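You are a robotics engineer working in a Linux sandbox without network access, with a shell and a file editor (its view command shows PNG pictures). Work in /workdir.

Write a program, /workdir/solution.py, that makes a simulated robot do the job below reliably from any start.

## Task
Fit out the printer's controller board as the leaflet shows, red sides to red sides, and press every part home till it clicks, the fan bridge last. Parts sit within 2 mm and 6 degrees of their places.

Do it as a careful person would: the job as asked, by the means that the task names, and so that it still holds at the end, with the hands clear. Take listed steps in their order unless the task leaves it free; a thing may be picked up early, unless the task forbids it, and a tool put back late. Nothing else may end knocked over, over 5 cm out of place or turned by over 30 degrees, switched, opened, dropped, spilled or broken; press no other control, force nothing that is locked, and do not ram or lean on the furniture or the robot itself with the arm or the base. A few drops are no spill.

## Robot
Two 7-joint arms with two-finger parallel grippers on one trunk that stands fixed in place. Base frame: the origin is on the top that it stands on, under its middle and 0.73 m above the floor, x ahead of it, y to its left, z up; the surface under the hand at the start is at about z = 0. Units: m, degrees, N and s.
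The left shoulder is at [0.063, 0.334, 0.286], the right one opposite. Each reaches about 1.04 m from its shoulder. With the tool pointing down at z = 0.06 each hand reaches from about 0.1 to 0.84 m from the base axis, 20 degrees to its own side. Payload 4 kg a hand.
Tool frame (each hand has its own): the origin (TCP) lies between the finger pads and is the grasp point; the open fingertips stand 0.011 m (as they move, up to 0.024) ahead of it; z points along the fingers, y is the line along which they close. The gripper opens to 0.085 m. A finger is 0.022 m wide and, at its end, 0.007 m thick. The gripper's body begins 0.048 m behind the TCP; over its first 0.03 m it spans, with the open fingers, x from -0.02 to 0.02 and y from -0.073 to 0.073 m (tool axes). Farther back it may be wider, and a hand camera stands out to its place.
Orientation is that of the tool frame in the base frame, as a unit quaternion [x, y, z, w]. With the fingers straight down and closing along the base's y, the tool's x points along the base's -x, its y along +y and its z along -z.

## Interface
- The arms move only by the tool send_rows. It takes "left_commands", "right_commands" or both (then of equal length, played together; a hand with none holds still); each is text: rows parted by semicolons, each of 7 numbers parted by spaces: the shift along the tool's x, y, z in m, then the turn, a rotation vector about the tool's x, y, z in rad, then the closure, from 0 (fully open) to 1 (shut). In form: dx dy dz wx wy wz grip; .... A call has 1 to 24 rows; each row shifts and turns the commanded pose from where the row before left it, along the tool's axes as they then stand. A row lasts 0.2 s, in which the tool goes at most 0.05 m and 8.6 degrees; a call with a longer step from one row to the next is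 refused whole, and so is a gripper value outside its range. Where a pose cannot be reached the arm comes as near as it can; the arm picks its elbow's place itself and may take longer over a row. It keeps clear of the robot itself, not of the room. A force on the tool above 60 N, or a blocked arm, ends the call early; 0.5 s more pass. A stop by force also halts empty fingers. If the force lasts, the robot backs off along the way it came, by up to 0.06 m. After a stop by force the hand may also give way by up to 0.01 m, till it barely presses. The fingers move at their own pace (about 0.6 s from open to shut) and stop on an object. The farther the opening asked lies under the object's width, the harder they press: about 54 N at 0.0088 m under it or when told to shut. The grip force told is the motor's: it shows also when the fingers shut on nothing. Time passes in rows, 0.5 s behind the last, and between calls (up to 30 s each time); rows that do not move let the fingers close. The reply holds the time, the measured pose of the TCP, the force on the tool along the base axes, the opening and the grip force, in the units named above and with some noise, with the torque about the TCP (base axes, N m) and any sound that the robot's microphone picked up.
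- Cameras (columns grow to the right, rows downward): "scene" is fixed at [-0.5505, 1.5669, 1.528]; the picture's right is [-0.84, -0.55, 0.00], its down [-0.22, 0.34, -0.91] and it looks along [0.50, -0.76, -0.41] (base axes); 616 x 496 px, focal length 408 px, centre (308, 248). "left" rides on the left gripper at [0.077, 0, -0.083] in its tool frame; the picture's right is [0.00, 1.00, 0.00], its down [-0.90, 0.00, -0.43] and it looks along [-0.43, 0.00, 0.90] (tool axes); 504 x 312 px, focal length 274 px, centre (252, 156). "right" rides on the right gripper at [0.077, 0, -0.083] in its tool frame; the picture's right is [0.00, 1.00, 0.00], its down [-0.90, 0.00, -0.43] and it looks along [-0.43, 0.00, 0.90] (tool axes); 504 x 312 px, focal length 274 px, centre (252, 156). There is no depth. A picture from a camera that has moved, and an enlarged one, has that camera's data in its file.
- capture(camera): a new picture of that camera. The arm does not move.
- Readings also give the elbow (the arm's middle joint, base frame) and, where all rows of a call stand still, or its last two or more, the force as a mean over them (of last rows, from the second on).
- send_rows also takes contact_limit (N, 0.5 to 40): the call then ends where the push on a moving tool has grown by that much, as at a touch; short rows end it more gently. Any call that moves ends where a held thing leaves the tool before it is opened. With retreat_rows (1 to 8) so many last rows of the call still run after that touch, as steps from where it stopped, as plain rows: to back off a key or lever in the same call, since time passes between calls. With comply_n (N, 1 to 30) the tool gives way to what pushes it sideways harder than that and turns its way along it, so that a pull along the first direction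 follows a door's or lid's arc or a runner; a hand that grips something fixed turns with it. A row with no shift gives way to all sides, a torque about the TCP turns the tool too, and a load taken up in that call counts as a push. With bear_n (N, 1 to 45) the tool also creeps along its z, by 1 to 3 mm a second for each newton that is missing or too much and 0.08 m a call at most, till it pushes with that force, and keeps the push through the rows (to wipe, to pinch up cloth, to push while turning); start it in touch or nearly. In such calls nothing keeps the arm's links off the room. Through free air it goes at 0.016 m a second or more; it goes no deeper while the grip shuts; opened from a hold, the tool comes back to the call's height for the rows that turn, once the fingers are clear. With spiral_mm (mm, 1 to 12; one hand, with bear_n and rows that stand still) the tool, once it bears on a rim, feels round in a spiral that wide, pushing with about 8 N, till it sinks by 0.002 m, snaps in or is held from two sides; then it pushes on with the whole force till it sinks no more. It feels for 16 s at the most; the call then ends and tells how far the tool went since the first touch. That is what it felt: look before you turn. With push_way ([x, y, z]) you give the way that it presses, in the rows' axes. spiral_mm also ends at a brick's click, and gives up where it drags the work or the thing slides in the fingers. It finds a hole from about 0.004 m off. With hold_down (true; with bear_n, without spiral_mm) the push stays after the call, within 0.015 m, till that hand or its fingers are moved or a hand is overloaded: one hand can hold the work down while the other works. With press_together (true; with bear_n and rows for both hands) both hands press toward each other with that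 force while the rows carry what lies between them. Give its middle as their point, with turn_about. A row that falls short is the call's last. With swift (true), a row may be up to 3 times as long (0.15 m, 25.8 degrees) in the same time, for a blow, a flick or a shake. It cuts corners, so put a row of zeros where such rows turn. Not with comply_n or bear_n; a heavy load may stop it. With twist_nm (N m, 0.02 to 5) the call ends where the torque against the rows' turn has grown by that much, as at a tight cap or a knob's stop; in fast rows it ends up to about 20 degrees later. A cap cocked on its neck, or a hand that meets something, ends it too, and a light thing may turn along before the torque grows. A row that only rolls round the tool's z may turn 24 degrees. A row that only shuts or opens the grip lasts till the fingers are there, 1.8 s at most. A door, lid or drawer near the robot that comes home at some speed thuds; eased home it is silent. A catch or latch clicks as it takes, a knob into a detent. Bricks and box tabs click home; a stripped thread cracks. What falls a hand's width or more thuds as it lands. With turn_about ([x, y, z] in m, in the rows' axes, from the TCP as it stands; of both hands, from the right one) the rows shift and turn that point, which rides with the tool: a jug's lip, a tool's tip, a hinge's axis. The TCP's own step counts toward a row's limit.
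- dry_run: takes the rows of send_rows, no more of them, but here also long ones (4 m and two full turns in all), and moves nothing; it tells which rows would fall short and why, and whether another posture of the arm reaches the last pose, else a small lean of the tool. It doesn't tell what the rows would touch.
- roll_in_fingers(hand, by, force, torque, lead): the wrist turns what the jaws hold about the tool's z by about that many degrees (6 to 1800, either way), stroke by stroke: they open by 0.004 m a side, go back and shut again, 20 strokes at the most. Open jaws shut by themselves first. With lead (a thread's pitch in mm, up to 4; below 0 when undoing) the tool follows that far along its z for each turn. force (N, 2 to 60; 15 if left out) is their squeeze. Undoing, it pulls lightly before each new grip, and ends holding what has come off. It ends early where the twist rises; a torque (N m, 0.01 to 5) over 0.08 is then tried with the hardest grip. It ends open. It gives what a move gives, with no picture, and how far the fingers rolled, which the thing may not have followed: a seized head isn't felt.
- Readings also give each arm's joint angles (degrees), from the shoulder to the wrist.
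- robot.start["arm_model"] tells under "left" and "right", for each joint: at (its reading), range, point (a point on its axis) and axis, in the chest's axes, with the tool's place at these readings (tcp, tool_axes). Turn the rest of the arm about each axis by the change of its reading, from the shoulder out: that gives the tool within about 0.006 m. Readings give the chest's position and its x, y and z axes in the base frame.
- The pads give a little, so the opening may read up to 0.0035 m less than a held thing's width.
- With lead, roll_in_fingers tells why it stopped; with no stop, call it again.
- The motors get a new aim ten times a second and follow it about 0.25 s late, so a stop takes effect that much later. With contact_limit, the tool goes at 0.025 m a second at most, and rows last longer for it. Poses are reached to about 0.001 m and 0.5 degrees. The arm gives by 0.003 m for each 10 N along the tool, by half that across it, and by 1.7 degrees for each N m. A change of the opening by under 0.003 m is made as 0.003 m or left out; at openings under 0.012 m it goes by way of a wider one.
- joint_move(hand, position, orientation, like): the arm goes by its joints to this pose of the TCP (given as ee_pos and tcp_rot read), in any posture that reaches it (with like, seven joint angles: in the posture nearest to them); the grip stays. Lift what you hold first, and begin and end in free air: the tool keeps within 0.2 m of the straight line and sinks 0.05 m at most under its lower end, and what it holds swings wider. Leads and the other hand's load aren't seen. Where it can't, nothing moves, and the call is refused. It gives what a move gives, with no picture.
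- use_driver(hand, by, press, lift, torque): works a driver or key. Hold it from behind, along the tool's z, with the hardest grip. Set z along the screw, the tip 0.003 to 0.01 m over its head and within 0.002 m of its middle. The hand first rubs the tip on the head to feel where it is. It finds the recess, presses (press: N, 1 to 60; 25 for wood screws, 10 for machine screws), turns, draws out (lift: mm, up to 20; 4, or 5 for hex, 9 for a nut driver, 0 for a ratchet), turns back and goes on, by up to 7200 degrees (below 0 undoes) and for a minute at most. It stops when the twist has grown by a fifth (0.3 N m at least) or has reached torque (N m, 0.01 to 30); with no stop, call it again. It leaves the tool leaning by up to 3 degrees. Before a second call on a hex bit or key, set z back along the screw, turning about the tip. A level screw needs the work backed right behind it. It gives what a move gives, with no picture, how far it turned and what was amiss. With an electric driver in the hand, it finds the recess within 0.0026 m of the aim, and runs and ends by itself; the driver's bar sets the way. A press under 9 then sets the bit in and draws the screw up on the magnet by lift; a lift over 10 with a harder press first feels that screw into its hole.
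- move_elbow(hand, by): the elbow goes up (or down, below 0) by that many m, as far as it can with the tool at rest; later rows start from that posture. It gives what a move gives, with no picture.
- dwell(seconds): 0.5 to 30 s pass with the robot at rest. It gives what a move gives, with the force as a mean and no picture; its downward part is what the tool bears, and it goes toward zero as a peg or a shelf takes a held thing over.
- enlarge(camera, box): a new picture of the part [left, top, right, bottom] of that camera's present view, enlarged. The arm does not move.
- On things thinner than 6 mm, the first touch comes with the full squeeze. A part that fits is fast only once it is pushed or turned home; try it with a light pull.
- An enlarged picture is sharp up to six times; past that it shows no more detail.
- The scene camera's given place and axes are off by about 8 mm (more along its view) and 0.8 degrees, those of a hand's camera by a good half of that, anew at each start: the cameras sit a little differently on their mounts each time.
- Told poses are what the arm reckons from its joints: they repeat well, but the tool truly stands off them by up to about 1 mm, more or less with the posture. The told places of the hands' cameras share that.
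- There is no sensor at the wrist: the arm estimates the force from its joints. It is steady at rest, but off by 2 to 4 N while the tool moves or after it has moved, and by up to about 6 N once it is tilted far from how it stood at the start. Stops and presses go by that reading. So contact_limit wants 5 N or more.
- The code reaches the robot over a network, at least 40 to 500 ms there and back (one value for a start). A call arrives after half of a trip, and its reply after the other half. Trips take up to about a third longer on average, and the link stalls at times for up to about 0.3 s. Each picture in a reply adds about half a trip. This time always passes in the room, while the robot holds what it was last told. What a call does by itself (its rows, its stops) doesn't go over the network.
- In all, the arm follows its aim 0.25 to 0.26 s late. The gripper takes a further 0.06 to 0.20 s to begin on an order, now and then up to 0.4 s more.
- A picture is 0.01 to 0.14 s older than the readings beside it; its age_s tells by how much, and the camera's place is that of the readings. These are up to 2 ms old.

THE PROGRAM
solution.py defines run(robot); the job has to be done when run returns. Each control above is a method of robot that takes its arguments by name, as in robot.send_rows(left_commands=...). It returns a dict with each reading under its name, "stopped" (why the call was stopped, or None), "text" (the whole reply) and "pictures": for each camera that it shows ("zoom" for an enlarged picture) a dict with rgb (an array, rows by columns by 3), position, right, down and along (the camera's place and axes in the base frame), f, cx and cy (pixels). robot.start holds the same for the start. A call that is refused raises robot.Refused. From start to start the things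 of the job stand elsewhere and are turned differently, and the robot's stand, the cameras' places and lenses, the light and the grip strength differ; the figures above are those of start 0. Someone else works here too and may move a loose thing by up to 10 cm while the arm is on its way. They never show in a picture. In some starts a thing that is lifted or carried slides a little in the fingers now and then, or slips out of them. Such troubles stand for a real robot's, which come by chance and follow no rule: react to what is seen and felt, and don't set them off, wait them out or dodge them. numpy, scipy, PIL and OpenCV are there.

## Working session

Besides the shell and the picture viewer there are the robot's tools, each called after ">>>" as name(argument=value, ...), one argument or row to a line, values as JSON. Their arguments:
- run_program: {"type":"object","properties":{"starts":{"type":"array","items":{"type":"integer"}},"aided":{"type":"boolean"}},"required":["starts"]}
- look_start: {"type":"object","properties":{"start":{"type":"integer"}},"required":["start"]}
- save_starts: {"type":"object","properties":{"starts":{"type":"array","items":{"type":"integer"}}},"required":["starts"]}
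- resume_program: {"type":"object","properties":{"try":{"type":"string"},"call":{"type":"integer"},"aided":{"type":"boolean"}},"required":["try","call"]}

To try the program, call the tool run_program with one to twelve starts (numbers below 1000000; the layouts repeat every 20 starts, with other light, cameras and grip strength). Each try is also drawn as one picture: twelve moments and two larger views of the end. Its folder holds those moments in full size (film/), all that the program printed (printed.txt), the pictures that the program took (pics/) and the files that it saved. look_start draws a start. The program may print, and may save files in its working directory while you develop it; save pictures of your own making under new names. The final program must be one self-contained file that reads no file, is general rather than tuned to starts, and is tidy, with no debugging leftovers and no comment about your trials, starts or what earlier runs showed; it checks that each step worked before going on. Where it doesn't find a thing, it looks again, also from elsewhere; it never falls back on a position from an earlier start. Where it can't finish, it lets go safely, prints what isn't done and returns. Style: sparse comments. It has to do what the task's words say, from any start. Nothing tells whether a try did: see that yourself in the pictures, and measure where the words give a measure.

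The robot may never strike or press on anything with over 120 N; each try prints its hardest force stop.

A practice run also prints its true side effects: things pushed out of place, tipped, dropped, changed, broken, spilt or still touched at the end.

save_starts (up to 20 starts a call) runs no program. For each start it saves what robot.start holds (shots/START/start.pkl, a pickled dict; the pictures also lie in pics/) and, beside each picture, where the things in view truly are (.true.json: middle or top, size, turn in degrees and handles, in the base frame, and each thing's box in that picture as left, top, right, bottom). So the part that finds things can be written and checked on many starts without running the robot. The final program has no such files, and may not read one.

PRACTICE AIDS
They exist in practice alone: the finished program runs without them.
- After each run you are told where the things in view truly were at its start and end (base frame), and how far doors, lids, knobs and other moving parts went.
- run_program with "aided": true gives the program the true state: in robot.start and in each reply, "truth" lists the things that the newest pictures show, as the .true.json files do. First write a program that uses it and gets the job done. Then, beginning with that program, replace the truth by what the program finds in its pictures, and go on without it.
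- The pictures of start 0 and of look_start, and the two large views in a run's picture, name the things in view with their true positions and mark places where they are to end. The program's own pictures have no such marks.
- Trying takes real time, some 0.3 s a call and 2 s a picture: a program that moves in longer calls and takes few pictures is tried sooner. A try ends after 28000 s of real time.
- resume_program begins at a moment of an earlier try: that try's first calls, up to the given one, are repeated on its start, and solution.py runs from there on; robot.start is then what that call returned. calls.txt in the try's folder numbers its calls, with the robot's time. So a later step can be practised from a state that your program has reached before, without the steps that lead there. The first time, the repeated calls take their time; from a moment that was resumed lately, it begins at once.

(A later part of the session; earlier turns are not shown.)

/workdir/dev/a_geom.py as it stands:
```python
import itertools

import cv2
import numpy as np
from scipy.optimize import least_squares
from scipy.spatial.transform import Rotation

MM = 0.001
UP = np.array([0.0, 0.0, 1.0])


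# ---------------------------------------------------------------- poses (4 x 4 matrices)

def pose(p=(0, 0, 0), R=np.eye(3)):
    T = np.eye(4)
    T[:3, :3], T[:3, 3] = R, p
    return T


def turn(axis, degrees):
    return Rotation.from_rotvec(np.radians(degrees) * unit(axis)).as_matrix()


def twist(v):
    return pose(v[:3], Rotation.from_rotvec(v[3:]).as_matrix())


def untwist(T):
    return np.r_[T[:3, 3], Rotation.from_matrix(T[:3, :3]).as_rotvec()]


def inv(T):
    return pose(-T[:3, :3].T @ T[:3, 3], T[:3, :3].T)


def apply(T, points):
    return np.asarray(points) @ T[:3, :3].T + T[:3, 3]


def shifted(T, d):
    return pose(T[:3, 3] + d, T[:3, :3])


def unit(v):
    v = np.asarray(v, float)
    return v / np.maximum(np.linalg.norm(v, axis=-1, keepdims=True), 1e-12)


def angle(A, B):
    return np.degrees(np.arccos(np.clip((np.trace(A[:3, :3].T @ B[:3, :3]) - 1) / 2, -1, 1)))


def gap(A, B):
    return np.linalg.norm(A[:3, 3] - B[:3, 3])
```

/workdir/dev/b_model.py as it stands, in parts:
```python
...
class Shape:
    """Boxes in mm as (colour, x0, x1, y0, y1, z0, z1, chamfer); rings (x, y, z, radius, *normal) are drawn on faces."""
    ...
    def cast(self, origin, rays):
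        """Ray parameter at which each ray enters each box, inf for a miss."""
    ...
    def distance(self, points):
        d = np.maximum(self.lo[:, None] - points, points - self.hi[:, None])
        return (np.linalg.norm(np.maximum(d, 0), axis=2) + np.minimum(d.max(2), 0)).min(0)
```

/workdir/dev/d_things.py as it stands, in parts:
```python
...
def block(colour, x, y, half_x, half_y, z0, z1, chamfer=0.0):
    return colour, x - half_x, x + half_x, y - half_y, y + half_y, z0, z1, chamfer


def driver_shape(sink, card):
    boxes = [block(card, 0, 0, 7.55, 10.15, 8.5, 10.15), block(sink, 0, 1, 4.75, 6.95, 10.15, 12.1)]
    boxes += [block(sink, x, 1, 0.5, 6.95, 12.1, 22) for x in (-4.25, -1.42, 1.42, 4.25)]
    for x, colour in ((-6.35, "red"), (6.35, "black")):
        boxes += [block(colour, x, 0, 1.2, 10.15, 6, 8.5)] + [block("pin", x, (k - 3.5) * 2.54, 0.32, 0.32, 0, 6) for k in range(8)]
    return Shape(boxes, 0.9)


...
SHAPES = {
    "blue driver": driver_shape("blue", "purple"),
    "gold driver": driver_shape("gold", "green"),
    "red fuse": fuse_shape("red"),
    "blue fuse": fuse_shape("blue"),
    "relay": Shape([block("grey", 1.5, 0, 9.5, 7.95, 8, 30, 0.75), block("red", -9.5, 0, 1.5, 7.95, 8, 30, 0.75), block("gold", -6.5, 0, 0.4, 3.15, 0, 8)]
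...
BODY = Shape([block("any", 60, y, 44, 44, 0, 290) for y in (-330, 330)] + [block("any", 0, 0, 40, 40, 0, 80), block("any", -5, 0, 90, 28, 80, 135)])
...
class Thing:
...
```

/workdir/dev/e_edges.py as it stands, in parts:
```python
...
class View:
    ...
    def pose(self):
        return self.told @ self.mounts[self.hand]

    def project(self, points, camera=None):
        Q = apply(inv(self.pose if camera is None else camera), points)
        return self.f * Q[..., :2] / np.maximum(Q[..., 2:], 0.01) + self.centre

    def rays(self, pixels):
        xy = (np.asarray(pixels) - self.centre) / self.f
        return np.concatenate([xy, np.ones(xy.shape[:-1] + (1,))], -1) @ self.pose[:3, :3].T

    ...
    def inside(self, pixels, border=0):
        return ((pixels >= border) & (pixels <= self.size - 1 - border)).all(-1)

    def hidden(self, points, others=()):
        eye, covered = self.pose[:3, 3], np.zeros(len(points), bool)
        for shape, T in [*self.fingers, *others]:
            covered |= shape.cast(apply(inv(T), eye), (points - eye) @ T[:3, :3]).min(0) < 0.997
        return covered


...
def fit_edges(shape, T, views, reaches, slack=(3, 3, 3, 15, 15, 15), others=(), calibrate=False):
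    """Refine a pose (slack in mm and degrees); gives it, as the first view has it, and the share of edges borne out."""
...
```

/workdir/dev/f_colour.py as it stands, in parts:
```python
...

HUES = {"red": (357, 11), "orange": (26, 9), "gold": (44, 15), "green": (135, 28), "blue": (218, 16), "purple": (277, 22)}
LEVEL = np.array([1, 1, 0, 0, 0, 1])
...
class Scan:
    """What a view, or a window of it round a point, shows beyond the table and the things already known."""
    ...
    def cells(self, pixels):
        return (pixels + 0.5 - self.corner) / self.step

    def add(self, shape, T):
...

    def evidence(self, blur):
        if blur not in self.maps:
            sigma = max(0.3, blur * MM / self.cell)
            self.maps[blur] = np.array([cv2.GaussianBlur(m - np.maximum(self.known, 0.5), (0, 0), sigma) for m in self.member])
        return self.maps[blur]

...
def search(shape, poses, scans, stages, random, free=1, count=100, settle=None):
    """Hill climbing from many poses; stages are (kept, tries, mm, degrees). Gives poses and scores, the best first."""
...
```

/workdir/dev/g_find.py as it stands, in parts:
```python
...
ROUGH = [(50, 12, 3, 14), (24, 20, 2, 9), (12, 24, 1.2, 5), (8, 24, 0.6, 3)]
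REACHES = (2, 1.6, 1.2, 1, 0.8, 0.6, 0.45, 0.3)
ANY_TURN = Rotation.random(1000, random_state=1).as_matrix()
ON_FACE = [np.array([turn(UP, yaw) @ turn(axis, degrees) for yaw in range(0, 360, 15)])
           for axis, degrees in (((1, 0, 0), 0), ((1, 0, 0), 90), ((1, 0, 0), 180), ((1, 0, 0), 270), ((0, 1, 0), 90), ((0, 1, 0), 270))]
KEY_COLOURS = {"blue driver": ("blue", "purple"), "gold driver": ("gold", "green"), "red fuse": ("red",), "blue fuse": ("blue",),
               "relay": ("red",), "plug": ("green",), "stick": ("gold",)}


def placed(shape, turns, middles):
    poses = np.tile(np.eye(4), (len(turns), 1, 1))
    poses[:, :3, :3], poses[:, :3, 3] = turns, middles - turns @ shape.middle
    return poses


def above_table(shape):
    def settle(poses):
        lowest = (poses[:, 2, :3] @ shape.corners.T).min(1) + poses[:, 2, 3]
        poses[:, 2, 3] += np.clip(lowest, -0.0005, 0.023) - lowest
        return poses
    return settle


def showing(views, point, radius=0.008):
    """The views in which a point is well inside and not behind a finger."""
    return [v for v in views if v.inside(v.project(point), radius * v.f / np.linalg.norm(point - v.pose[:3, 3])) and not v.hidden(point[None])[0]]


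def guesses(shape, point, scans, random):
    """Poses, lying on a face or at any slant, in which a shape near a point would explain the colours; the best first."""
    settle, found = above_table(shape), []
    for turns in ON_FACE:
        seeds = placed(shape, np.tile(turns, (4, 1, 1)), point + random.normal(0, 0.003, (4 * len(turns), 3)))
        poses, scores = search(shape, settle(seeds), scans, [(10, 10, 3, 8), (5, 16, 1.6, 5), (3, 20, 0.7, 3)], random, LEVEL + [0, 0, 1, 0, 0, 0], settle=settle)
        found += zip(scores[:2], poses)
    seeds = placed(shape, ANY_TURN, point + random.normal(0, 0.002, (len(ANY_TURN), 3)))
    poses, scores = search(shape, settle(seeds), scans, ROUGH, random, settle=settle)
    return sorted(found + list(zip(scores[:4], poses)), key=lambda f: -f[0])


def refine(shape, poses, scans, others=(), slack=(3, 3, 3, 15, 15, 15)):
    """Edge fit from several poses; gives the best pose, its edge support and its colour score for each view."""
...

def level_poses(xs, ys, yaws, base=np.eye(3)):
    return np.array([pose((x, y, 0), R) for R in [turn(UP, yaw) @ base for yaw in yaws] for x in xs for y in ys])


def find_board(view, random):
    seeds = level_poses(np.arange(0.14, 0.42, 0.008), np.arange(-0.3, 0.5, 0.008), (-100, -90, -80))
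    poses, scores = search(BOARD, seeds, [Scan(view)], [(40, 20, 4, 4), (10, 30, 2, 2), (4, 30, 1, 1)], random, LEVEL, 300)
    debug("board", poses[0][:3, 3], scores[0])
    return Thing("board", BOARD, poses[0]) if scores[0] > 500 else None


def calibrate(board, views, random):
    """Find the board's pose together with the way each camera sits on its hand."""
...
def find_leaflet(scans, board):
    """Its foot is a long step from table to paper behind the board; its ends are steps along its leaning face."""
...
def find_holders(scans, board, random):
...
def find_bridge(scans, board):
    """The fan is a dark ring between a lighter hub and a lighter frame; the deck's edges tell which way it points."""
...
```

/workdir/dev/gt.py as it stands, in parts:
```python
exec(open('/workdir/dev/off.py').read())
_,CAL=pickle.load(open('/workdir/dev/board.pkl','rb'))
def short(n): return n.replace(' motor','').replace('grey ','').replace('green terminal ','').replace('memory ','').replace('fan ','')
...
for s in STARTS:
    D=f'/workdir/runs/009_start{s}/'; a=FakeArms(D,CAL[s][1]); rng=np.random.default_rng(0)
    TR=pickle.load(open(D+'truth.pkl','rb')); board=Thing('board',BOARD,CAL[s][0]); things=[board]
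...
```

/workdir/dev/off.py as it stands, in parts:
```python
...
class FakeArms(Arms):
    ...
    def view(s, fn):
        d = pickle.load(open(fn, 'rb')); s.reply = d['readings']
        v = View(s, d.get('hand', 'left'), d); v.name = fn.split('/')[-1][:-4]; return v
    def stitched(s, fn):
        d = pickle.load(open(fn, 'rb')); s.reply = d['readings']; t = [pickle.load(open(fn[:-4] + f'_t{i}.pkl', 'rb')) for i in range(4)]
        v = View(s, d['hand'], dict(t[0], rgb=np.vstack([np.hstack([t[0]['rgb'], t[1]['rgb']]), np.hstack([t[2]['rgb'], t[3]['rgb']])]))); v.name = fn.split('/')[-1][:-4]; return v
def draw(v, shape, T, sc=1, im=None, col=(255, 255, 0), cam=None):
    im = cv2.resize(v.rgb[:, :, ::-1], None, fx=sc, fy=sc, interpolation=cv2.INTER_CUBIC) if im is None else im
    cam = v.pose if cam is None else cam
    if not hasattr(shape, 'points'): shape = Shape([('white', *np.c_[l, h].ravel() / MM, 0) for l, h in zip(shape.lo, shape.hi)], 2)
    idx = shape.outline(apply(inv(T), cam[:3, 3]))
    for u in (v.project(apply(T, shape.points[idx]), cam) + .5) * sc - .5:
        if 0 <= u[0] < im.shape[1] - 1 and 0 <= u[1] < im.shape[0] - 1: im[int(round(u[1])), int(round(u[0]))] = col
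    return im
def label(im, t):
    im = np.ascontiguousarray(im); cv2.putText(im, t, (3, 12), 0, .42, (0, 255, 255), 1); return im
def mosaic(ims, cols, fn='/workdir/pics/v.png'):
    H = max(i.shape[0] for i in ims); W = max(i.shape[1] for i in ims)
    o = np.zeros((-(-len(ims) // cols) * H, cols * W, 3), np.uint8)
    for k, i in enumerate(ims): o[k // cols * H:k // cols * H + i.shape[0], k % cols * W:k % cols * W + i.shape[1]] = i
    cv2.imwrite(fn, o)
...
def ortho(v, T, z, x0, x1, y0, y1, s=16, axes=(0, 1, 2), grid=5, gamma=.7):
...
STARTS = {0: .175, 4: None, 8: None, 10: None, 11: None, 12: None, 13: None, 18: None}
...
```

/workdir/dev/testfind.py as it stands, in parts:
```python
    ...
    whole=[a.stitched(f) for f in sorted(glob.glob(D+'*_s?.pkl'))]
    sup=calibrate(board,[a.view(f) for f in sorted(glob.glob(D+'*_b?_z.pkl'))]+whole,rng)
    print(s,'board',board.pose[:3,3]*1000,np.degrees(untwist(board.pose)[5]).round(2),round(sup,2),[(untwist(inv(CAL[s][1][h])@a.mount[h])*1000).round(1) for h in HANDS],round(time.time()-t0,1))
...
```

```bash
cd /workdir/dev && cat > colstat.py <<'E'
exec(open('/workdir/dev/off.py').read())
_,CAL=pickle.load(open('/workdir/dev/board.pkl','rb')); GT=pickle.load(open('gt.pkl','rb'))
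S={}
def collect(v,sh,T,name,others,er=5,step=3):
    px=np.indices(v.size).T.reshape(-1,2); rays=v.rays(px); eye=v.pose[:3,3]
    hits=sh.cast(apply(inv(T),eye),rays@T[:3,:3]); d=hits.min(0)
    lab=np.where(np.isfinite(d),np.array([COLOURS.index(c) for c in sh.colours])[hits.argmin(0)],-1)
    for s2,T2 in v.fingers+others:
        lab[s2.cast(apply(inv(T2),eye),rays@T2[:3,:3]).min(0)<d]=-2
    lab=lab.reshape(v.size[::-1]); rgb=cv2.blur(v.rgb,(3,3))*v.gain
    for c in np.unique(lab[lab>=0]):
        m=cv2.erode(np.uint8(lab==c),np.ones((er,er)))>0
        if m.any(): S.setdefault((name,COLOURS[c]),[]).append(rgb[m][np.random.randint(m.sum(),size=min(300,m.sum()))])
for s in STARTS:
    D=f'/workdir/runs/009_start{s}/'; a=FakeArms(D,CAL[s][1])
    for (s2,i),(n,T) in GT.items():
        if s2!=s: continue
        for f in sorted(glob.glob(D+f"*_c{i}_?.pkl"))+sorted(glob.glob(D+f"*_p{i}.pkl")):
            v=a.view(f); T2,_=fit_edges(SHAPES[n],T,[v],(.8,.5,.3),(1,1,1,.3,.3,.3))
            collect(v,SHAPES[n],T2,n,[(BOARD,CAL[s][0])],5 if '_c' in f else 3)
    for f in sorted(glob.glob(D+"*_b?_z.pkl"))[::3]:
        v=a.view(f); collect(v,BOARD,CAL[s][0],'board',[],5)
S={k:np.concatenate(v) for k,v in S.items()}
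pickle.dump(S,open('col.pkl','wb'))
E
python3 colstat.py; cat > /tmp/a.py <<'E'
exec(open('/workdir/dev/off.py').read())
S=pickle.load(open('/workdir/dev/col.pkl','rb')); ims=[]
for k,p in sorted(S.items(),key=lambda k:k[0][::-1]):
    if k[1] in('any',): continue
    p=np.float32(p); top,low=p.max(1),p.min(1); h=cv2.cvtColor(p[None],cv2.COLOR_RGB2HSV)[0,:,0]; sat=(top-low)/(top+25)
    im=np.full((200,400,3),90,np.uint8); c=np.clip(p[:,::-1],0,255)
    im[np.clip(100-sat*100*np.sin(np.radians(h)),0,199).astype(int),np.clip(100+sat*100*np.cos(np.radians(h)),0,199).astype(int)]=c
    im[np.clip(199-low*.75,0,199).astype(int),np.clip(200+top*.75,0,399).astype(int)]=c
    cv2.circle(im,(100,100),24,(255,255,255)); im[:,399]=0; im[199]=0
    ims.append(label(im,' '.join(k)))
    hh=(h[sat>.15]-HUES.get(k[1],(0,))[0]+180)%360-180
    print(k,len(p),np.percentile(hh,[3,15,50,85,97]).round() if len(hh) else '',np.percentile(sat,[3,15,50,85,97]).round(2),np.percentile(top,[3,15,50,85,97]).round())
mosaic(ims,5)
E
python3 /tmp/a.py
```

```text
('blue driver', 'black') 30078 [-93. -80.  28.  39.  48.] [0.02 0.04 0.08 0.26 0.48] [  4.  14.  40.  78. 136.]
('board', 'black') 9300 [-133. -130.  -18.    7.   21.] [0.01 0.03 0.04 0.06 0.1 ] [  3.  10.  59. 111. 148.]
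('gold driver', 'black') 7697 [  6.  18.  36.  54. 130.] [0.01 0.04 0.08 0.26 0.53] [  3.   7.  33.  79. 178.]
('plug', 'black') 1791 [ 22.  28.  33. 117. 127.] [0.02 0.04 0.1  0.21 0.34] [ 7.  9. 15. 28. 39.]
('blue driver', 'blue') 35530 [-12.  -5.   6.  12.  31.] [0.15 0.45 0.66 0.72 0.74] [ 36.  79. 157. 229. 250.]
('blue fuse', 'blue') 13500 [-5. -2.  4.  9. 15.] [0.04 0.29 0.61 0.72 0.77] [ 62. 135. 220. 239. 249.]
('gold driver', 'gold') 11468 [-15.  -5.   2.   7.  22.] [0.04 0.18 0.56 0.64 0.67] [ 37. 102. 203. 244. 261.]
('relay', 'gold') 13800 [-13.  -8.  -2.   5.  12.] [0.03 0.12 0.59 0.7  0.74] [ 73. 109. 200. 256. 261.]
('stick', 'gold') 13200 [-4. -1.  4.  9. 15.] [0.18 0.39 0.62 0.73 0.78] [139. 179. 218. 250. 261.]
('board', 'green') 9300 [-12.  -8.  -3.   3.  84.] [0.04 0.24 0.44 0.58 0.64] [ 11.  27.  84. 208. 237.]
('gold driver', 'green') 12337 [-119.  -87.  -17.   -6.   -3.] [0.1  0.27 0.43 0.54 0.63] [ 21.  46. 142. 183. 205.]
('plug', 'green') 13209 [-17.  -8.  -4.  -1.   1.] [0.05 0.26 0.42 0.55 0.61] [ 51.  99. 202. 236. 254.]
('relay', 'grey') 14100 [-0.  4. 28. 34. 40.] [0.01 0.01 0.03 0.05 0.14] [ 50.  95. 202. 235. 252.]
('blue fuse', 'metal') 13093 [-132. -129. -108.   -6.   18.] [0.01 0.02 0.05 0.08 0.4 ] [ 77. 132. 230. 256. 263.]
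('red fuse', 'metal') 12578 [-0.  2. 11. 20. 24.] [0.01 0.03 0.06 0.2  0.58] [ 83. 119. 174. 248. 262.]
('stick', 'metal') 478 [38. 38. 40. 42. 43.] [0.11 0.15 0.2  0.21 0.23] [101. 113. 168. 185. 194.]
('board', 'navy') 9300 [-138. -136. -134. -131. -122.] [0.01 0.04 0.25 0.45 0.52] [ 39.  71. 121. 204. 244.]
('board', 'orange') 9300 [-15.  -9.   0.   6.  11.] [0.27 0.45 0.62 0.72 0.76] [ 65. 122. 222. 252. 264.]
('blue driver', 'pin') 19305 [-5. 27. 39. 46. 52.] [0.04 0.25 0.53 0.64 0.7 ] [ 46.  84. 141. 216. 258.]
('gold driver', 'pin') 6214 [ 7. 36. 42. 51. 62.] [0.03 0.21 0.52 0.64 0.7 ] [ 56.  99. 173. 233. 267.]
('blue driver', 'purple') 39042 [-12.  -8.  -1.  15.  90.] [0.07 0.24 0.5  0.59 0.62] [ 27.  54. 159. 198. 231.]
('blue driver', 'red') 34890 [-7.  3.  6.  8. 12.] [0.37 0.48 0.64 0.72 0.76] [ 80. 168. 220. 242. 259.]
('board', 'red') 9300 [-2.  2.  5.  6.  8.] [0.36 0.5  0.64 0.73 0.77] [ 23.  56. 160. 224. 246.]
('gold driver', 'red') 11883 [ 5.  6.  8. 11. 31.] [0.15 0.45 0.58 0.71 0.77] [ 95. 174. 218. 244. 252.]
('red fuse', 'red') 13254 [ 3.  4.  5.  6. 10.] [0.08 0.41 0.67 0.76 0.79] [ 74. 148. 213. 252. 262.]
('relay', 'red') 13959 [ 3.  5.  6.  8. 10.] [0.31 0.45 0.58 0.7  0.75] [ 65. 110. 218. 249. 259.]
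('board', 'white') 9300 [-137. -134.   19.   37.   40.] [0.01 0.03 0.08 0.16 0.47] [ 31.  59. 136. 233. 261.]
```

View /workdir/pics/v.png

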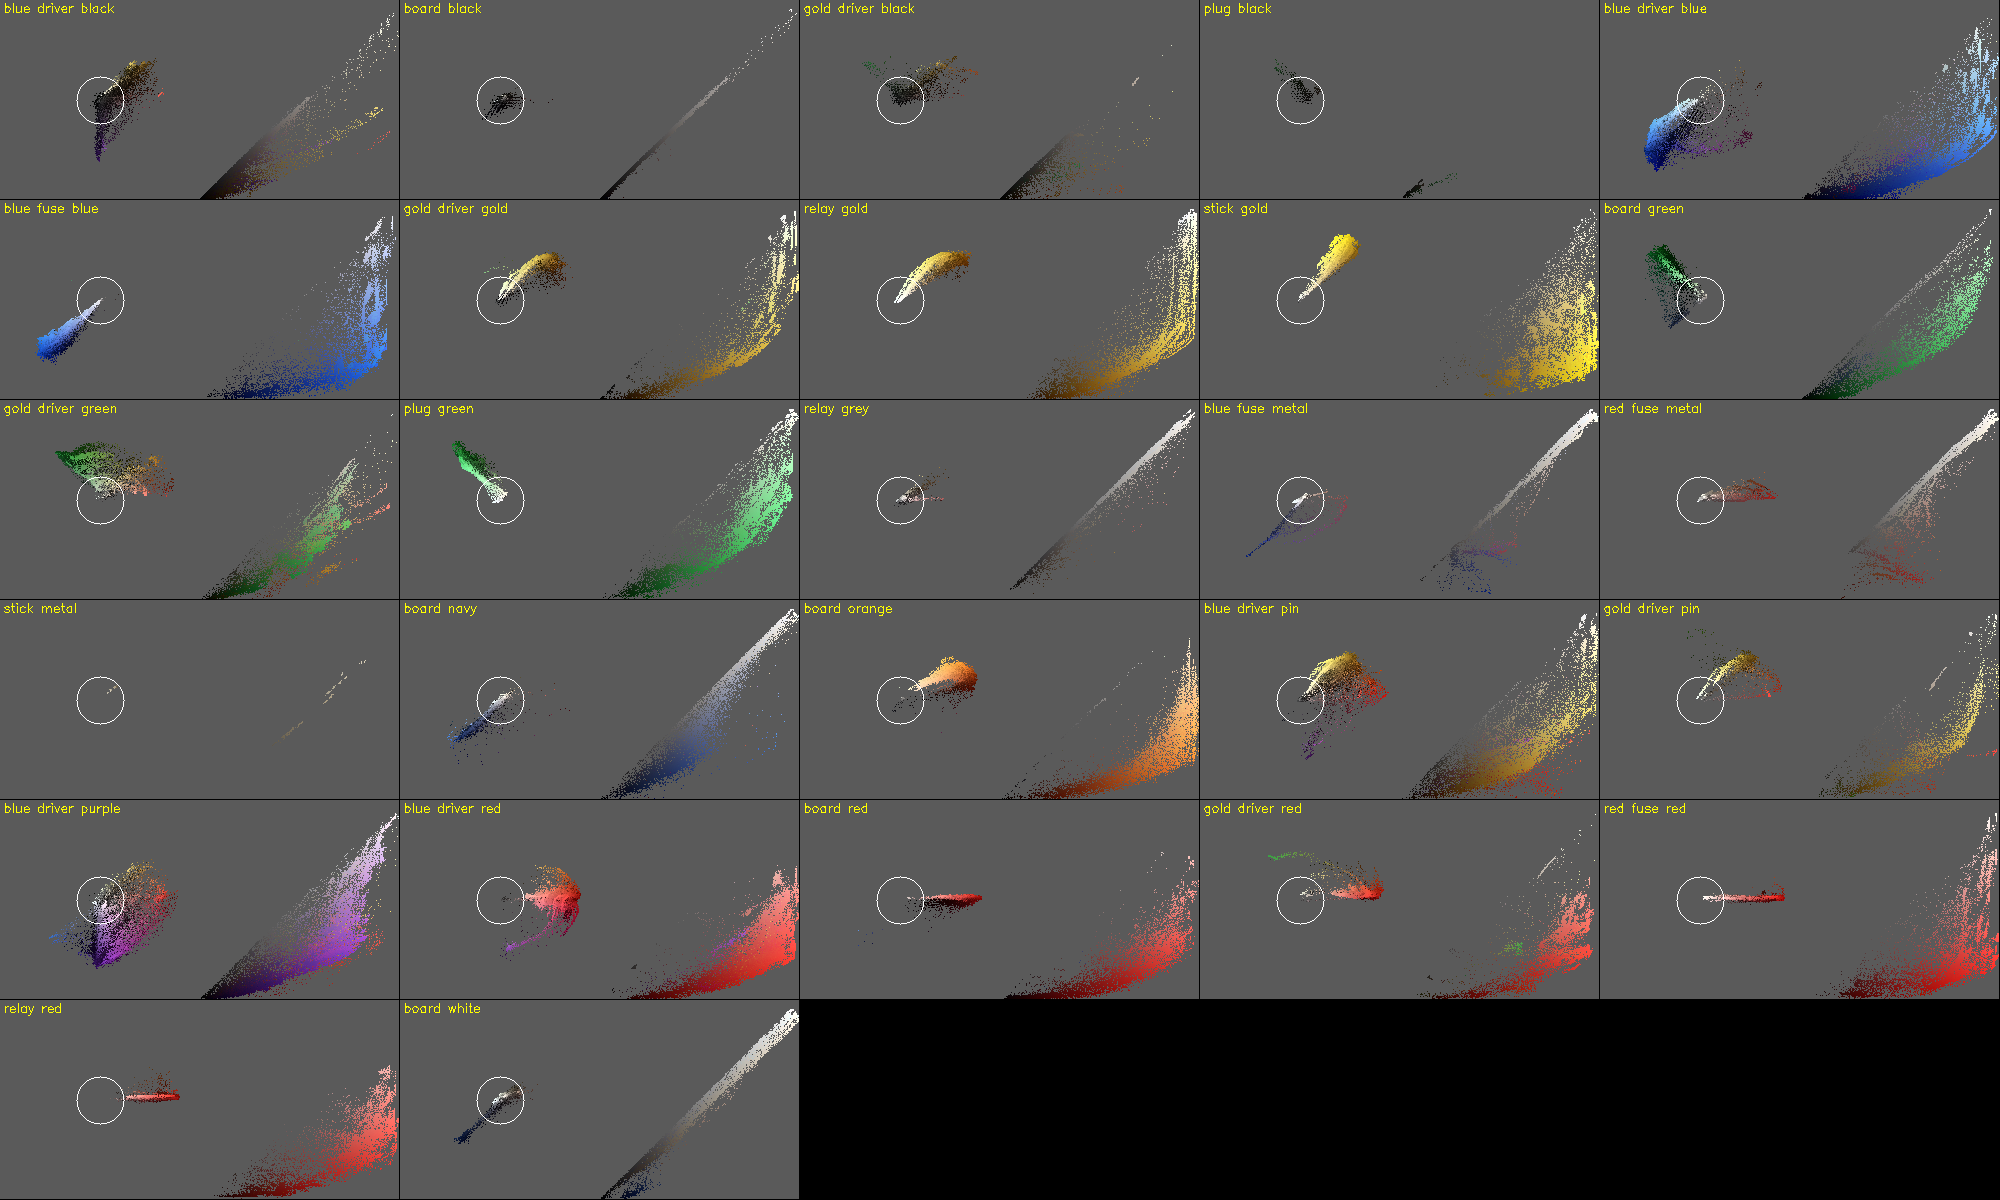

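```bash
cd /workdir/dev && cat > /tmp/a.py <<'E'
exec(open('/workdir/dev/off.py').read())
_,CAL=pickle.load(open('/workdir/dev/board.pkl','rb')); GT=pickle.load(open('/workdir/dev/gt.pkl','rb'))
ims=[]
for s,i in ((13,2),(18,4),(10,6),(11,0),(12,6)):
    D=f'/workdir/runs/009_start{s}/'; a=FakeArms(D,CAL[s][1]); n,T=GT[s,i]
    for f in sorted(glob.glob(D+'*_s?.pkl')):
        v=a.stitched(f); u=v.project(apply(T,SHAPES[n].middle)); ims.append(cv2.resize(cv2.getRectSubPix(v.rgb[:,:,::-1].copy(),(70,70),tuple(map(float,u))),(210,210),interpolation=cv2.INTER_CUBIC))
    fs=(sorted(glob.glob(D+f'*_p{i}.pkl'))*2)[:4]
    for f in fs:
        v=a.view(f); u=v.project(apply(T,SHAPES[n].middle)); ims.append(cv2.getRectSubPix(v.rgb[:,:,::-1].copy(),(210,210),tuple(map(float,u))))
mosaic(ims,8)
E
python3 /tmp/a.py
```

```text
(no output)
```

View /workdir/pics/v.png

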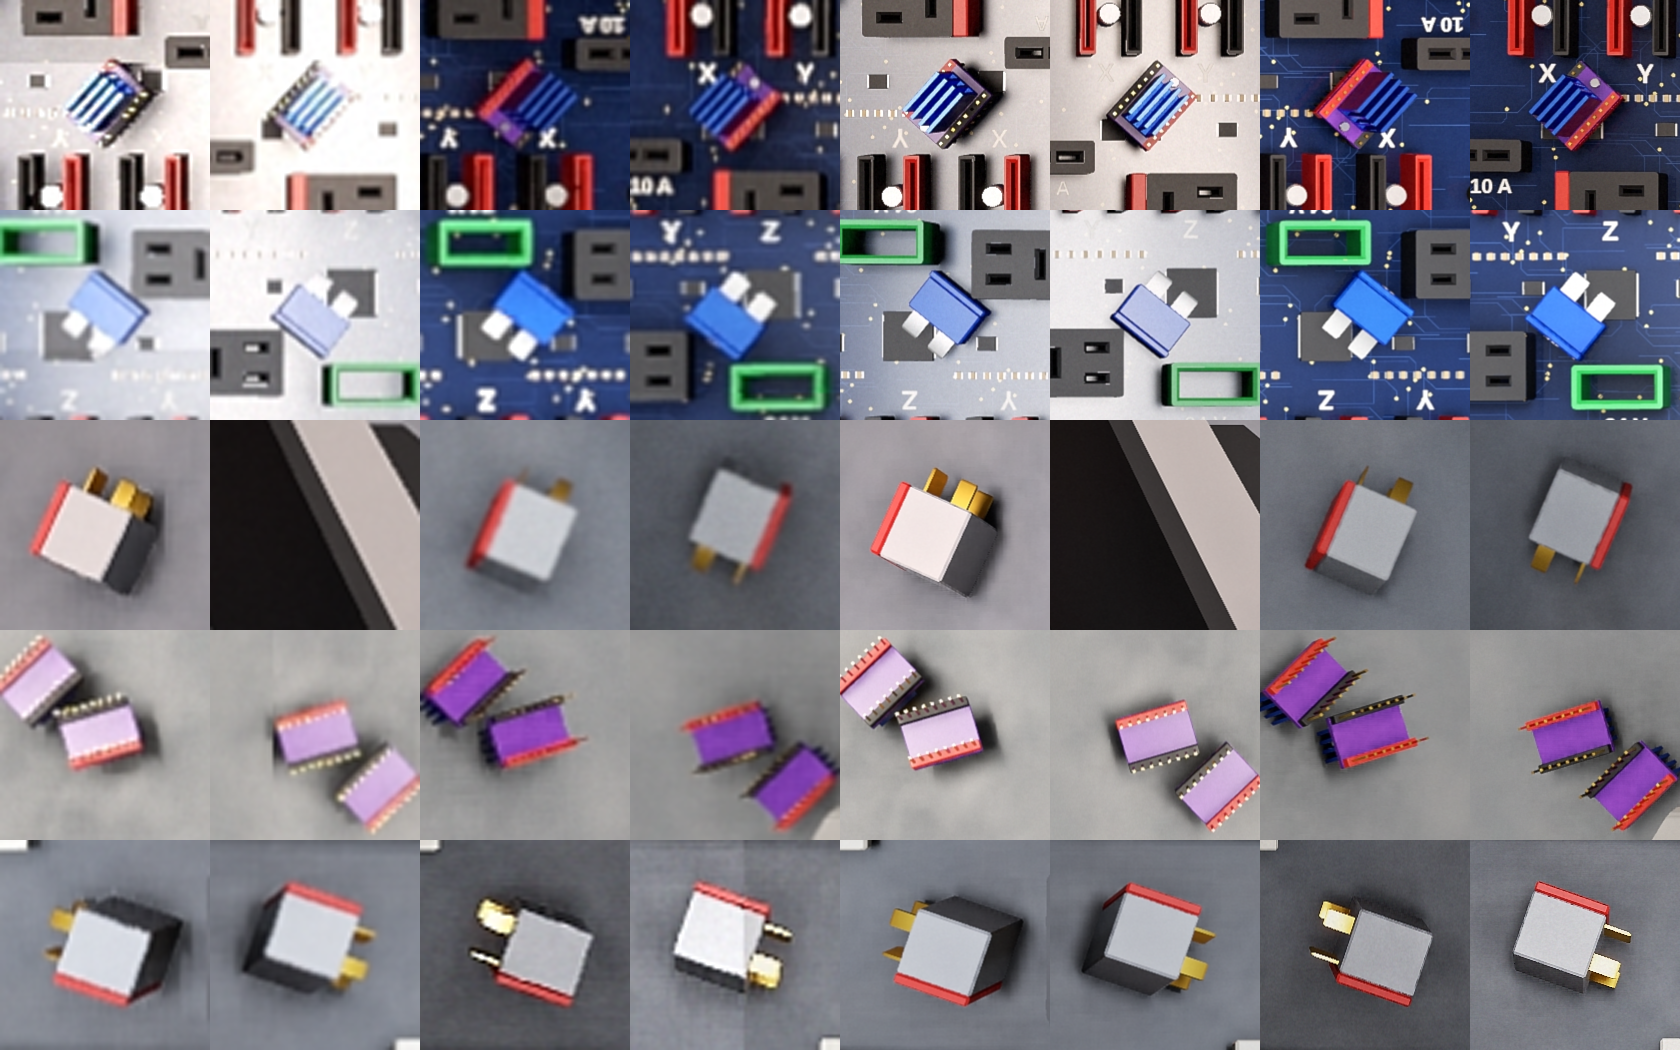

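```bash
cd /workdir/dev && cat > /tmp/a.py <<'E'
exec(open('/workdir/dev/off.py').read())
_,CAL=pickle.load(open('/workdir/dev/board.pkl','rb')); GT=pickle.load(open('/workdir/dev/gt.pkl','rb'))
ims=[]
s,i=13,2
D=f'/workdir/runs/009_start{s}/'; a=FakeArms(D,CAL[s][1]); n,T=GT[s,i]
for f in sorted(glob.glob(D+f'*_c{i}_?.pkl'))+sorted(glob.glob(D+f'*_p{i}.pkl'))[2:]:
    v=a.view(f); T2,_=fit_edges(SHAPES[n],T,[v],(.8,.5,.3),(1,1,1,.3,.3,.3)); ims.append(ortho(v,T2,10.15,-12,12,-13,13,s=18))
s,i=0,6
D=f'/workdir/runs/009_start{s}/'; a=FakeArms(D,CAL[s][1]); n,T=GT[s,i]
for s,i in ((0,6),(4,6),(8,6),(10,7)):
    D=f'/workdir/runs/009_start{s}/'; a=FakeArms(D,CAL[s][1]); n,T=GT[s,i]
    v=a.view(sorted(glob.glob(D+f'*_c{i}_?.pkl'))[0]); ims.append(draw(v,SHAPES[n],T,1.5)[:,160:592])
mosaic(ims,4)
E
python3 /tmp/a.py
```

```text
(no output)
```

View /workdir/pics/v.png

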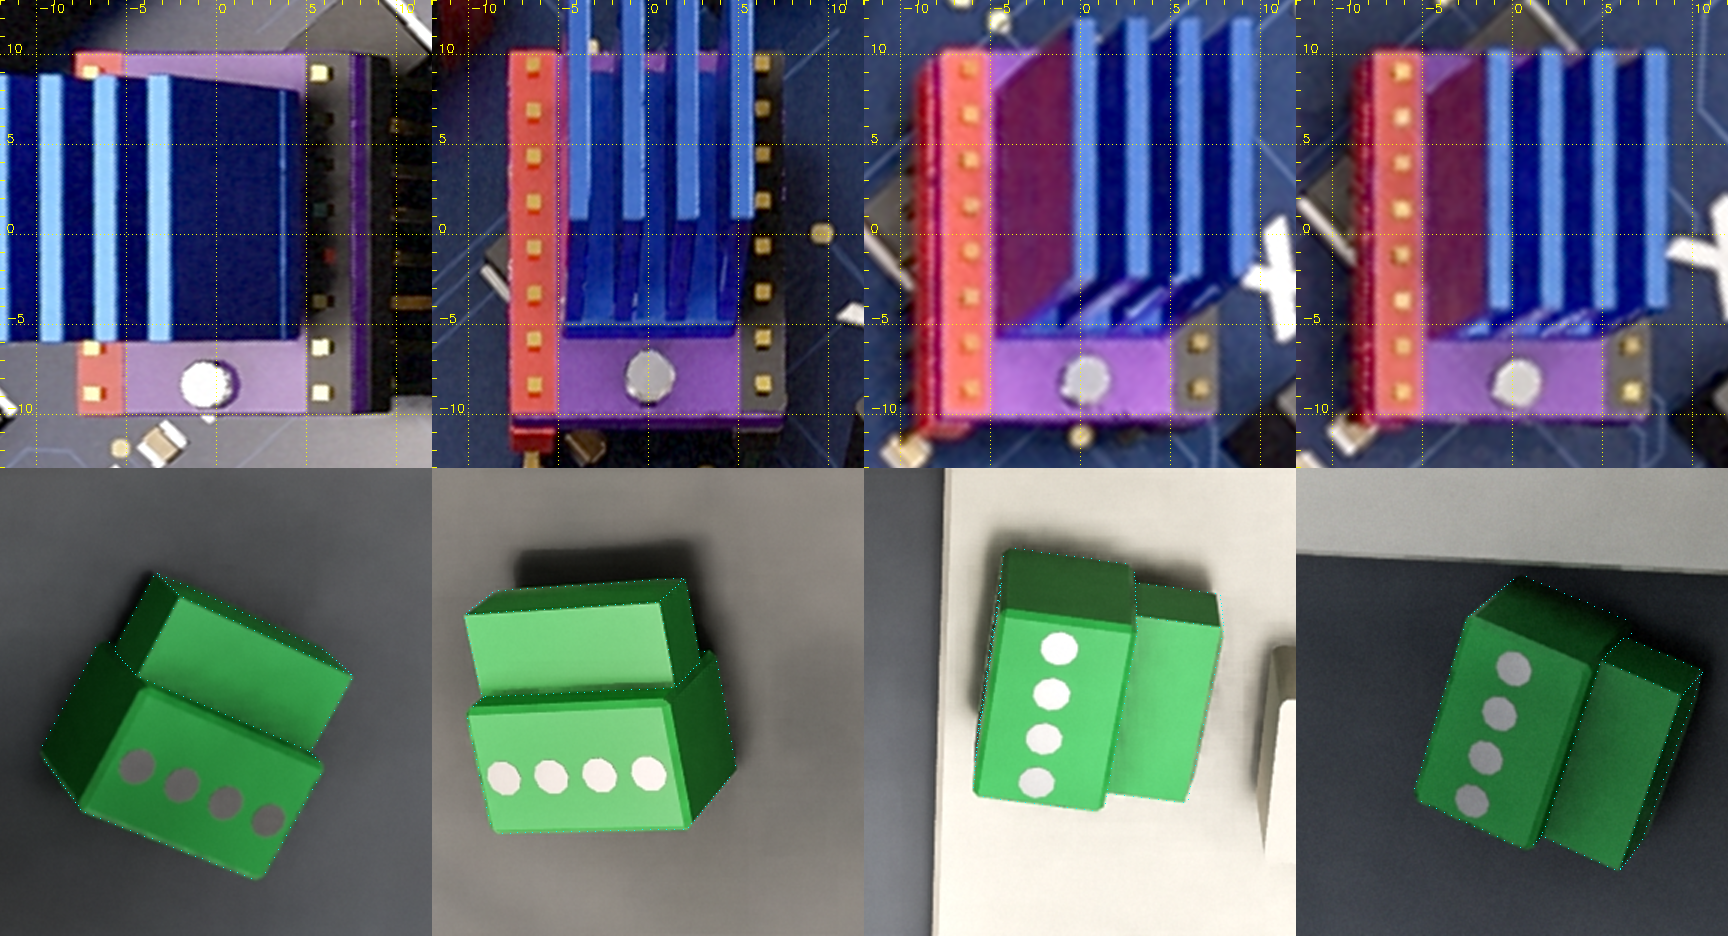

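```bash
cd /workdir/dev && python3 - <<'E'
import re
s=open('d_things.py').read()
s=s.replace('''    boxes = [block(card, 0, 0, 7.55, 10.15, 8.5, 10.15), block(sink, 0, 1, 4.75, 6.95, 10.15, 12.1)]''','''    boxes = [block(card, 0, 0, 7.55, 10.15, 8.5, 10.15), block(sink, 0, 1, 4.75, 6.95, 10.15, 12.1), block("grey", 0, -8.2, 1.2, 1.2, 10.15, 11)]''')
s=s.replace('''        boxes += [block(colour, x, 0, 1.2, 10.15, 6, 8.5)] + [block("pin", x, (k - 3.5) * 2.54, 0.32, 0.32, 0, 6) for k in range(8)]
    return Shape(boxes, 0.9)''','''        boxes += [block(colour, x, 0, 1.2, 10.15, *z) for z in ((6, 8.5), (10.15, 10.2))]
        boxes += [block("pin", x, (k - 3.5) * 2.54, 0.32, 0.32, 0, 6) for k in range(8)]
    return Shape(boxes, 0.9, blank=("grey",))''')
open('d_things.py','w').write(s)
s=open('f_colour.py').read()
s=s.replace('''HUES = {"red": (357, 11), "orange": (26, 9), "gold": (44, 15), "green": (135, 28), "blue": (218, 16), "purple": (277, 22)}''','''HUES = {"red": (1, 11), "orange": (26, 8), "gold": (46, 13), "green": (128, 26), "blue": (223, 16), "purple": (277, 22)}''')
open('f_colour.py','w').write(s)
s=open('g_find.py').read()
a=s.index('ROUGH ='); b=s.index('def level_poses')
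new='''REACHES = (2, 1.6, 1.2, 1, 0.8, 0.6, 0.45, 0.3)
ANY_TURN = Rotation.random(1500, random_state=1).as_matrix()
SPOT_HUES = {"red": ("blue driver", "gold driver", "red fuse", "relay"), "gold": ("blue driver", "gold driver", "relay", "stick"),
             "green": ("gold driver", "plug"), "blue": ("blue driver", "blue fuse"), "purple": ("blue driver",)}


@functools.cache
def resting_turns(shape):
    """For each broad face of a shape's hull, the turns in which the shape lies on it."""
    hull = ConvexHull(shape.corners)
    corners, normals = shape.corners[hull.simplices], hull.equations[:, :3]
    areas = np.linalg.norm(np.cross(corners[:, 1] - corners[:, 0], corners[:, 2] - corners[:, 0]), axis=1) / 2
    areas, faces = (normals @ normals.T > 0.999) @ areas, []
    for i in np.argsort(-areas):
        if areas[i] > 10 * MM ** 2 and all(normals[i] @ n < 0.985 for n in faces):
            faces.append(normals[i])
    faces = [n for n in faces if np.abs(n).max() > 0.95]
    return [np.array([turn(UP, yaw) @ Rotation.align_vectors(-UP, n)[0].as_matrix() for yaw in range(0, 360, 12)]) for n in faces]


def placed(turns, local, points):
    """Poses with the given turns that put a point of the shape at the given points."""
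    poses = np.tile(np.eye(4), (len(turns), 1, 1))
    poses[:, :3, :3], poses[:, :3, 3] = turns, points - turns @ local
    return poses


def resting(shape, low=-0.0005, high=0.024):
    def settle(poses):
        lowest = (poses[:, 2, :3] @ shape.corners.T).min(1) + poses[:, 2, 3]
        poses[:, 2, 3] += np.clip(lowest, low, high) - lowest
        return poses
    return settle


def showing(views, point, radius=0.008):
    """The views in which a point is well inside and not behind a finger."""
    return [v for v in views if v.inside(v.project(point), radius * v.f / np.linalg.norm(point - v.pose[:3, 3])) and not v.hidden(point[None])[0]]


def guesses(shape, point, hue, scans, random):
    """Poses, lying on a face or at any slant, in which a shape would explain a coloured spot and what is round it."""
    tinted = np.array([c == hue or (c, hue) == ("pin", "gold") for c in shape.colours])
    local = np.average((shape.lo + shape.hi)[tinted] / 2, 0, np.prod(shape.hi - shape.lo, 1)[tinted]) if tinted.any() else shape.middle
    settle, found = resting(shape), []
    for turns in resting_turns(shape):
        seeds = placed(np.tile(turns, (12, 1, 1)), local, point + random.normal(0, 0.003, (12 * len(turns), 3)))
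        seeds[::2] = resting(shape, 0, 0)(seeds[::2])
        poses, scores = search(shape, settle(seeds), scans, [(12, 12, 2.5, 7), (5, 20, 1.6, 4), (3, 24, 0.7, 3)], random, LEVEL + [0, 0, 1, 0, 0, 0], settle=settle)
        found += zip(scores[:2], poses)
    seeds = placed(ANY_TURN, local, point + random.normal(0, 0.002, (len(ANY_TURN), 3)))
    poses, scores = search(shape, settle(seeds), scans, [(50, 12, 3, 14), (24, 20, 2, 9), (12, 24, 1.2, 5), (8, 24, 0.6, 3)], random, settle=settle)
    return sorted(found + list(zip(scores[:4], poses)), key=lambda f: -f[0])


def refine(shape, poses, scans, others=(), slack=(3, 3, 3, 15, 15, 15)):
    """Edge fit from several poses; gives the best pose, its edge support and its colour score for each view."""
    results = []
    for T in poses:
        T, support = fit_edges(shape, T, [s.view for s in scans], REACHES, slack, others)
        results.append((T, support, np.mean([s.score(shape, T[None], 0.3, 400)[0] for s in scans])))
    return max(results, key=lambda r: merit(*r[1:]))


def merit(support, score):
    return 300 * support + score


def nearby(things, point, reach=0.03):
    return [(t.shape, t.pose) for t in things if t.shape.distance(apply(inv(t.pose), point[None]))[0] < reach]


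def identify(names, point, hue, scans, things, random):
    """The part, of those named, that is best seen at a spot: name, pose, edge support, colour score."""
    tries = {name: guesses(SHAPES[name], point, hue, scans, random) for name in names}
    best, results = max(found[0][0] for found in tries.values()), []
    for name, found in tries.items():
        poses = [T for score, T in found[:8] if score > best - 0.25 * abs(best) - 30 * len(scans)]
        if poses:
            results.append((name, *refine(SHAPES[name], poses, scans, nearby(things, point))))
    debug("  ", [(r[0], round(float(r[2]), 2), round(r[3])) for r in results])
    return max(results, key=lambda r: merit(*r[2:]))


def bench_grid(board, z, cell):
    x, y = np.meshgrid(np.arange(-0.08, 0.5, cell), board.pose[1, 3] + np.arange(-0.4, 0.4, cell), indexing="ij")
    return np.dstack([x, y, np.full_like(x, z)])


def from_above(scan, image, grid):
    pixels = (scan.cells(scan.view.project(grid)) - 0.5).astype(np.float32)
    return cv2.remap(image.astype(np.float32), pixels[..., 0], pixels[..., 1], cv2.INTER_LINEAR)


def find_spots(scans, board):
    """Coloured spots that the known things do not explain, as (strength, point, hue); the strongest first."""
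    grids, heat = np.array([bench_grid(board, z, 0.002) for z in (0.005, 0.013, 0.021, 0.032)]), 0
    for scan in scans:
        extra = [np.maximum(scan.member[COLOURS.index(c)] - np.maximum(scan.known, scan.member[COLOURS.index("orange")]), 0) for c in SPOT_HUES]
        heat = heat + np.array([[cv2.GaussianBlur(from_above(scan, image, grid), (0, 0), 1.5) for grid in grids] for image in extra])
    spots = []
    while len(spots) < 40 and heat.max() > 0.25:
        k, *cell = np.unravel_index(heat.argmax(), heat.shape)
        spots.append((heat.max(), grids[tuple(cell)], list(SPOT_HUES)[k]))
        heat[k] *= np.linalg.norm(grids[0, ..., :2] - spots[-1][1][:2], axis=2) > 0.014
    return spots


def find_parts(spots, views, things, random):
    """The parts that explain the spots; the surest first."""
    found = []
    for strength, point, hue in spots:
        known = things + [t for _, t in found]
        scans = [Scan(view, known, point) for view in showing(views, point, 0.012)]
        left = sum(scan.unexplained(point, hue) for scan in scans)
        if left < 0.25:
            continue
        debug("spot", point, hue, round(float(strength), 2), round(float(left), 2), len(scans))
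        name, T, support, score = identify(SPOT_HUES[hue], point, hue, scans, known, random)
        if support > 0.5 and merit(support, score) > 170:
            found.append((merit(support, score), Thing(name, SHAPES[name], T)))
    return [thing for _, thing in sorted(found, key=lambda f: -f[0])]


'''
open('g_find.py','w').write(s[:a]+new+s[b:])
s=open('f_colour.py').read()
s=s.replace('''    def evidence(self, blur):''','''    def unexplained(self, point, hue):
        extra = np.maximum(self.member[COLOURS.index(hue)] - np.maximum(self.known, self.member[COLOURS.index("orange")]), 0)
        u, v = np.clip(self.cells(self.view.project(point)), 0, self.size - 1).astype(int)
        return cv2.GaussianBlur(extra, (0, 0), 3 * MM / self.cell)[v, u]

    def evidence(self, blur):''')
open('f_colour.py','w').write(s)
s=open('a_geom.py').read()
s=s.replace("import itertools","import functools\nimport itertools").replace("from scipy.optimize import least_squares\n","from scipy.spatial import ConvexHull\n")
open('a_geom.py','w').write(s)
E
cat > testfind.py <<'E'
exec(open('/workdir/dev/off.py').read())
_,CAL=pickle.load(open('/workdir/dev/board.pkl','rb')); GT=pickle.load(open('/workdir/dev/gt.pkl','rb'))
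VERB='-v' in sys.argv
def debug(*a):
    if VERB: print('   ',*a)
for s in [int(x) for x in sys.argv[1:] if x[0]!='-'] or STARTS:
    D=f'/workdir/runs/009_start{s}/'; a=FakeArms(D); rng=np.random.default_rng(0); t0=time.time()
    board=find_board(a.view(D+'first.pkl'),rng)
    whole=[a.stitched(f) for f in sorted(glob.glob(D+'*_s?.pkl'))]
    sup=calibrate(board,[a.view(f) for f in sorted(glob.glob(D+'*_b?_z.pkl'))]+whole,rng)
    things=[board,Thing('body',BODY,np.eye(4))]
    scans=[Scan(v,things) for v in whole]
    lf=find_leaflet(scans,board); things.append(lf)
    for sc in scans: sc.add(lf.shape,lf.pose)
    things+=find_holders(scans,board,rng); t1=time.time()
    b=find_bridge(scans,board); t2=time.time()
    if b:
        things.append(b)
        for sc in scans: sc.add(b.shape,b.pose)
    spots=find_spots(scans,board)
    zooms={}
    for f in sorted(glob.glob(D+'*_s?_p*.pkl')): zooms.setdefault(f.split('_p')[0],[]).append(a.view(f))
    zooms={k:[v for v in z if v.f>1200] for k,z in zooms.items()}
    sh0=showing
    def showing(views,point,radius=0.008):
        if views is not zooms: return sh0(views,point,radius)
        out=[]
        for z in zooms.values():
            c=sh0(z,point,radius)
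            if c: out.append(min(c,key=lambda v:np.abs(v.project(point)/v.size-.5).max()))
        return out
    parts=find_parts(spots,zooms,things,rng); showing=sh0
    print(s,'spots',len(spots),'time',round(t1-t0,1),round(t2-t1,1),round(time.time()-t2,1),flush=True)
    for (s2,i),(n,T) in GT.items():
        if s2!=s: continue
        m=apply(T,SHAPES[n].middle)
        p=min(parts,key=lambda p:np.linalg.norm(p.middle-m)); d=np.linalg.norm(p.middle-m)*1000
        an=min(angle(T@pose(R=turn(UP,y)),p.pose) for y in ((0,180) if n[-4:] in('fuse','tick') else (0,)))
        if not(p.name==n and d<1.5 and an<4): print('  BAD',n,m,round(np.degrees(np.arccos(T[2,2]))),'->',p.name,round(d,1),round(an))
        if d<15: parts.remove(p)
    for p in parts: print('  EXTRA',p.name,p.middle)
E
(python3 testfind.py 0 4 8 10 > /tmp/o1 & python3 testfind.py 11 12 13 18 > /tmp/o2; wait); cat /tmp/o1 /tmp/o2
```

```text
0 spots 40 time 7.9 3.1 16.4
  BAD plug [0.125 0.074 0.007] 90 -> plug 1.4 180
4 spots 40 time 8.8 2.8 14.6
  BAD plug [0.124 0.167 0.007] 90 -> plug 1.2 180
  BAD gold driver [0.148 0.389 0.007] 103 -> gold driver 1.4 5
8 spots 40 time 7.9 2.9 16.0
  BAD gold driver [0.306 0.537 0.007] 103 -> gold driver 2.3 1
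  BAD blue driver [0.237 0.494 0.011] 180 -> blue driver 2.7 2
10 spots 40 time 8.9 3.8 16.9
  BAD blue driver [0.282 0.219 0.007] 81 -> blue driver 2.9 1
  BAD blue driver [ 0.169 -0.058  0.007] 103 -> blue driver 2.1 0
  BAD plug [ 0.296 -0.327  0.007] 91 -> plug 2.4 180
11 spots 40 time 8.7 2.7 16.1
  BAD blue driver [0.271 0.136 0.006] 103 -> blue driver 1.6 1
  BAD red fuse [ 0.162 -0.036  0.001] 85 -> red fuse 1.6 1
  BAD blue fuse [ 0.37  -0.301  0.002] 87 -> blue fuse 1.7 0
  BAD plug [ 0.305 -0.138  0.007] 91 -> plug 3.4 177
  BAD stick [0.241 0.212 0.027] 1 -> stick 2.0 1
12 spots 40 time 8.7 2.9 14.3
  BAD plug [0.319 0.196 0.006] 90 -> plug 0.6 7
  BAD stick [0.31  0.282 0.028] 0 -> stick 2.0 1
13 spots 40 time 8.6 2.8 19.9
  BAD stick [0.35  0.258 0.028] 0 -> stick 5.4 178
  EXTRA blue fuse [0.222 0.057 0.013]
18 spots 40 time 8.2 3.2 13.8
  BAD plug [ 0.362 -0.052  0.006] 90 -> plug 1.3 180
```

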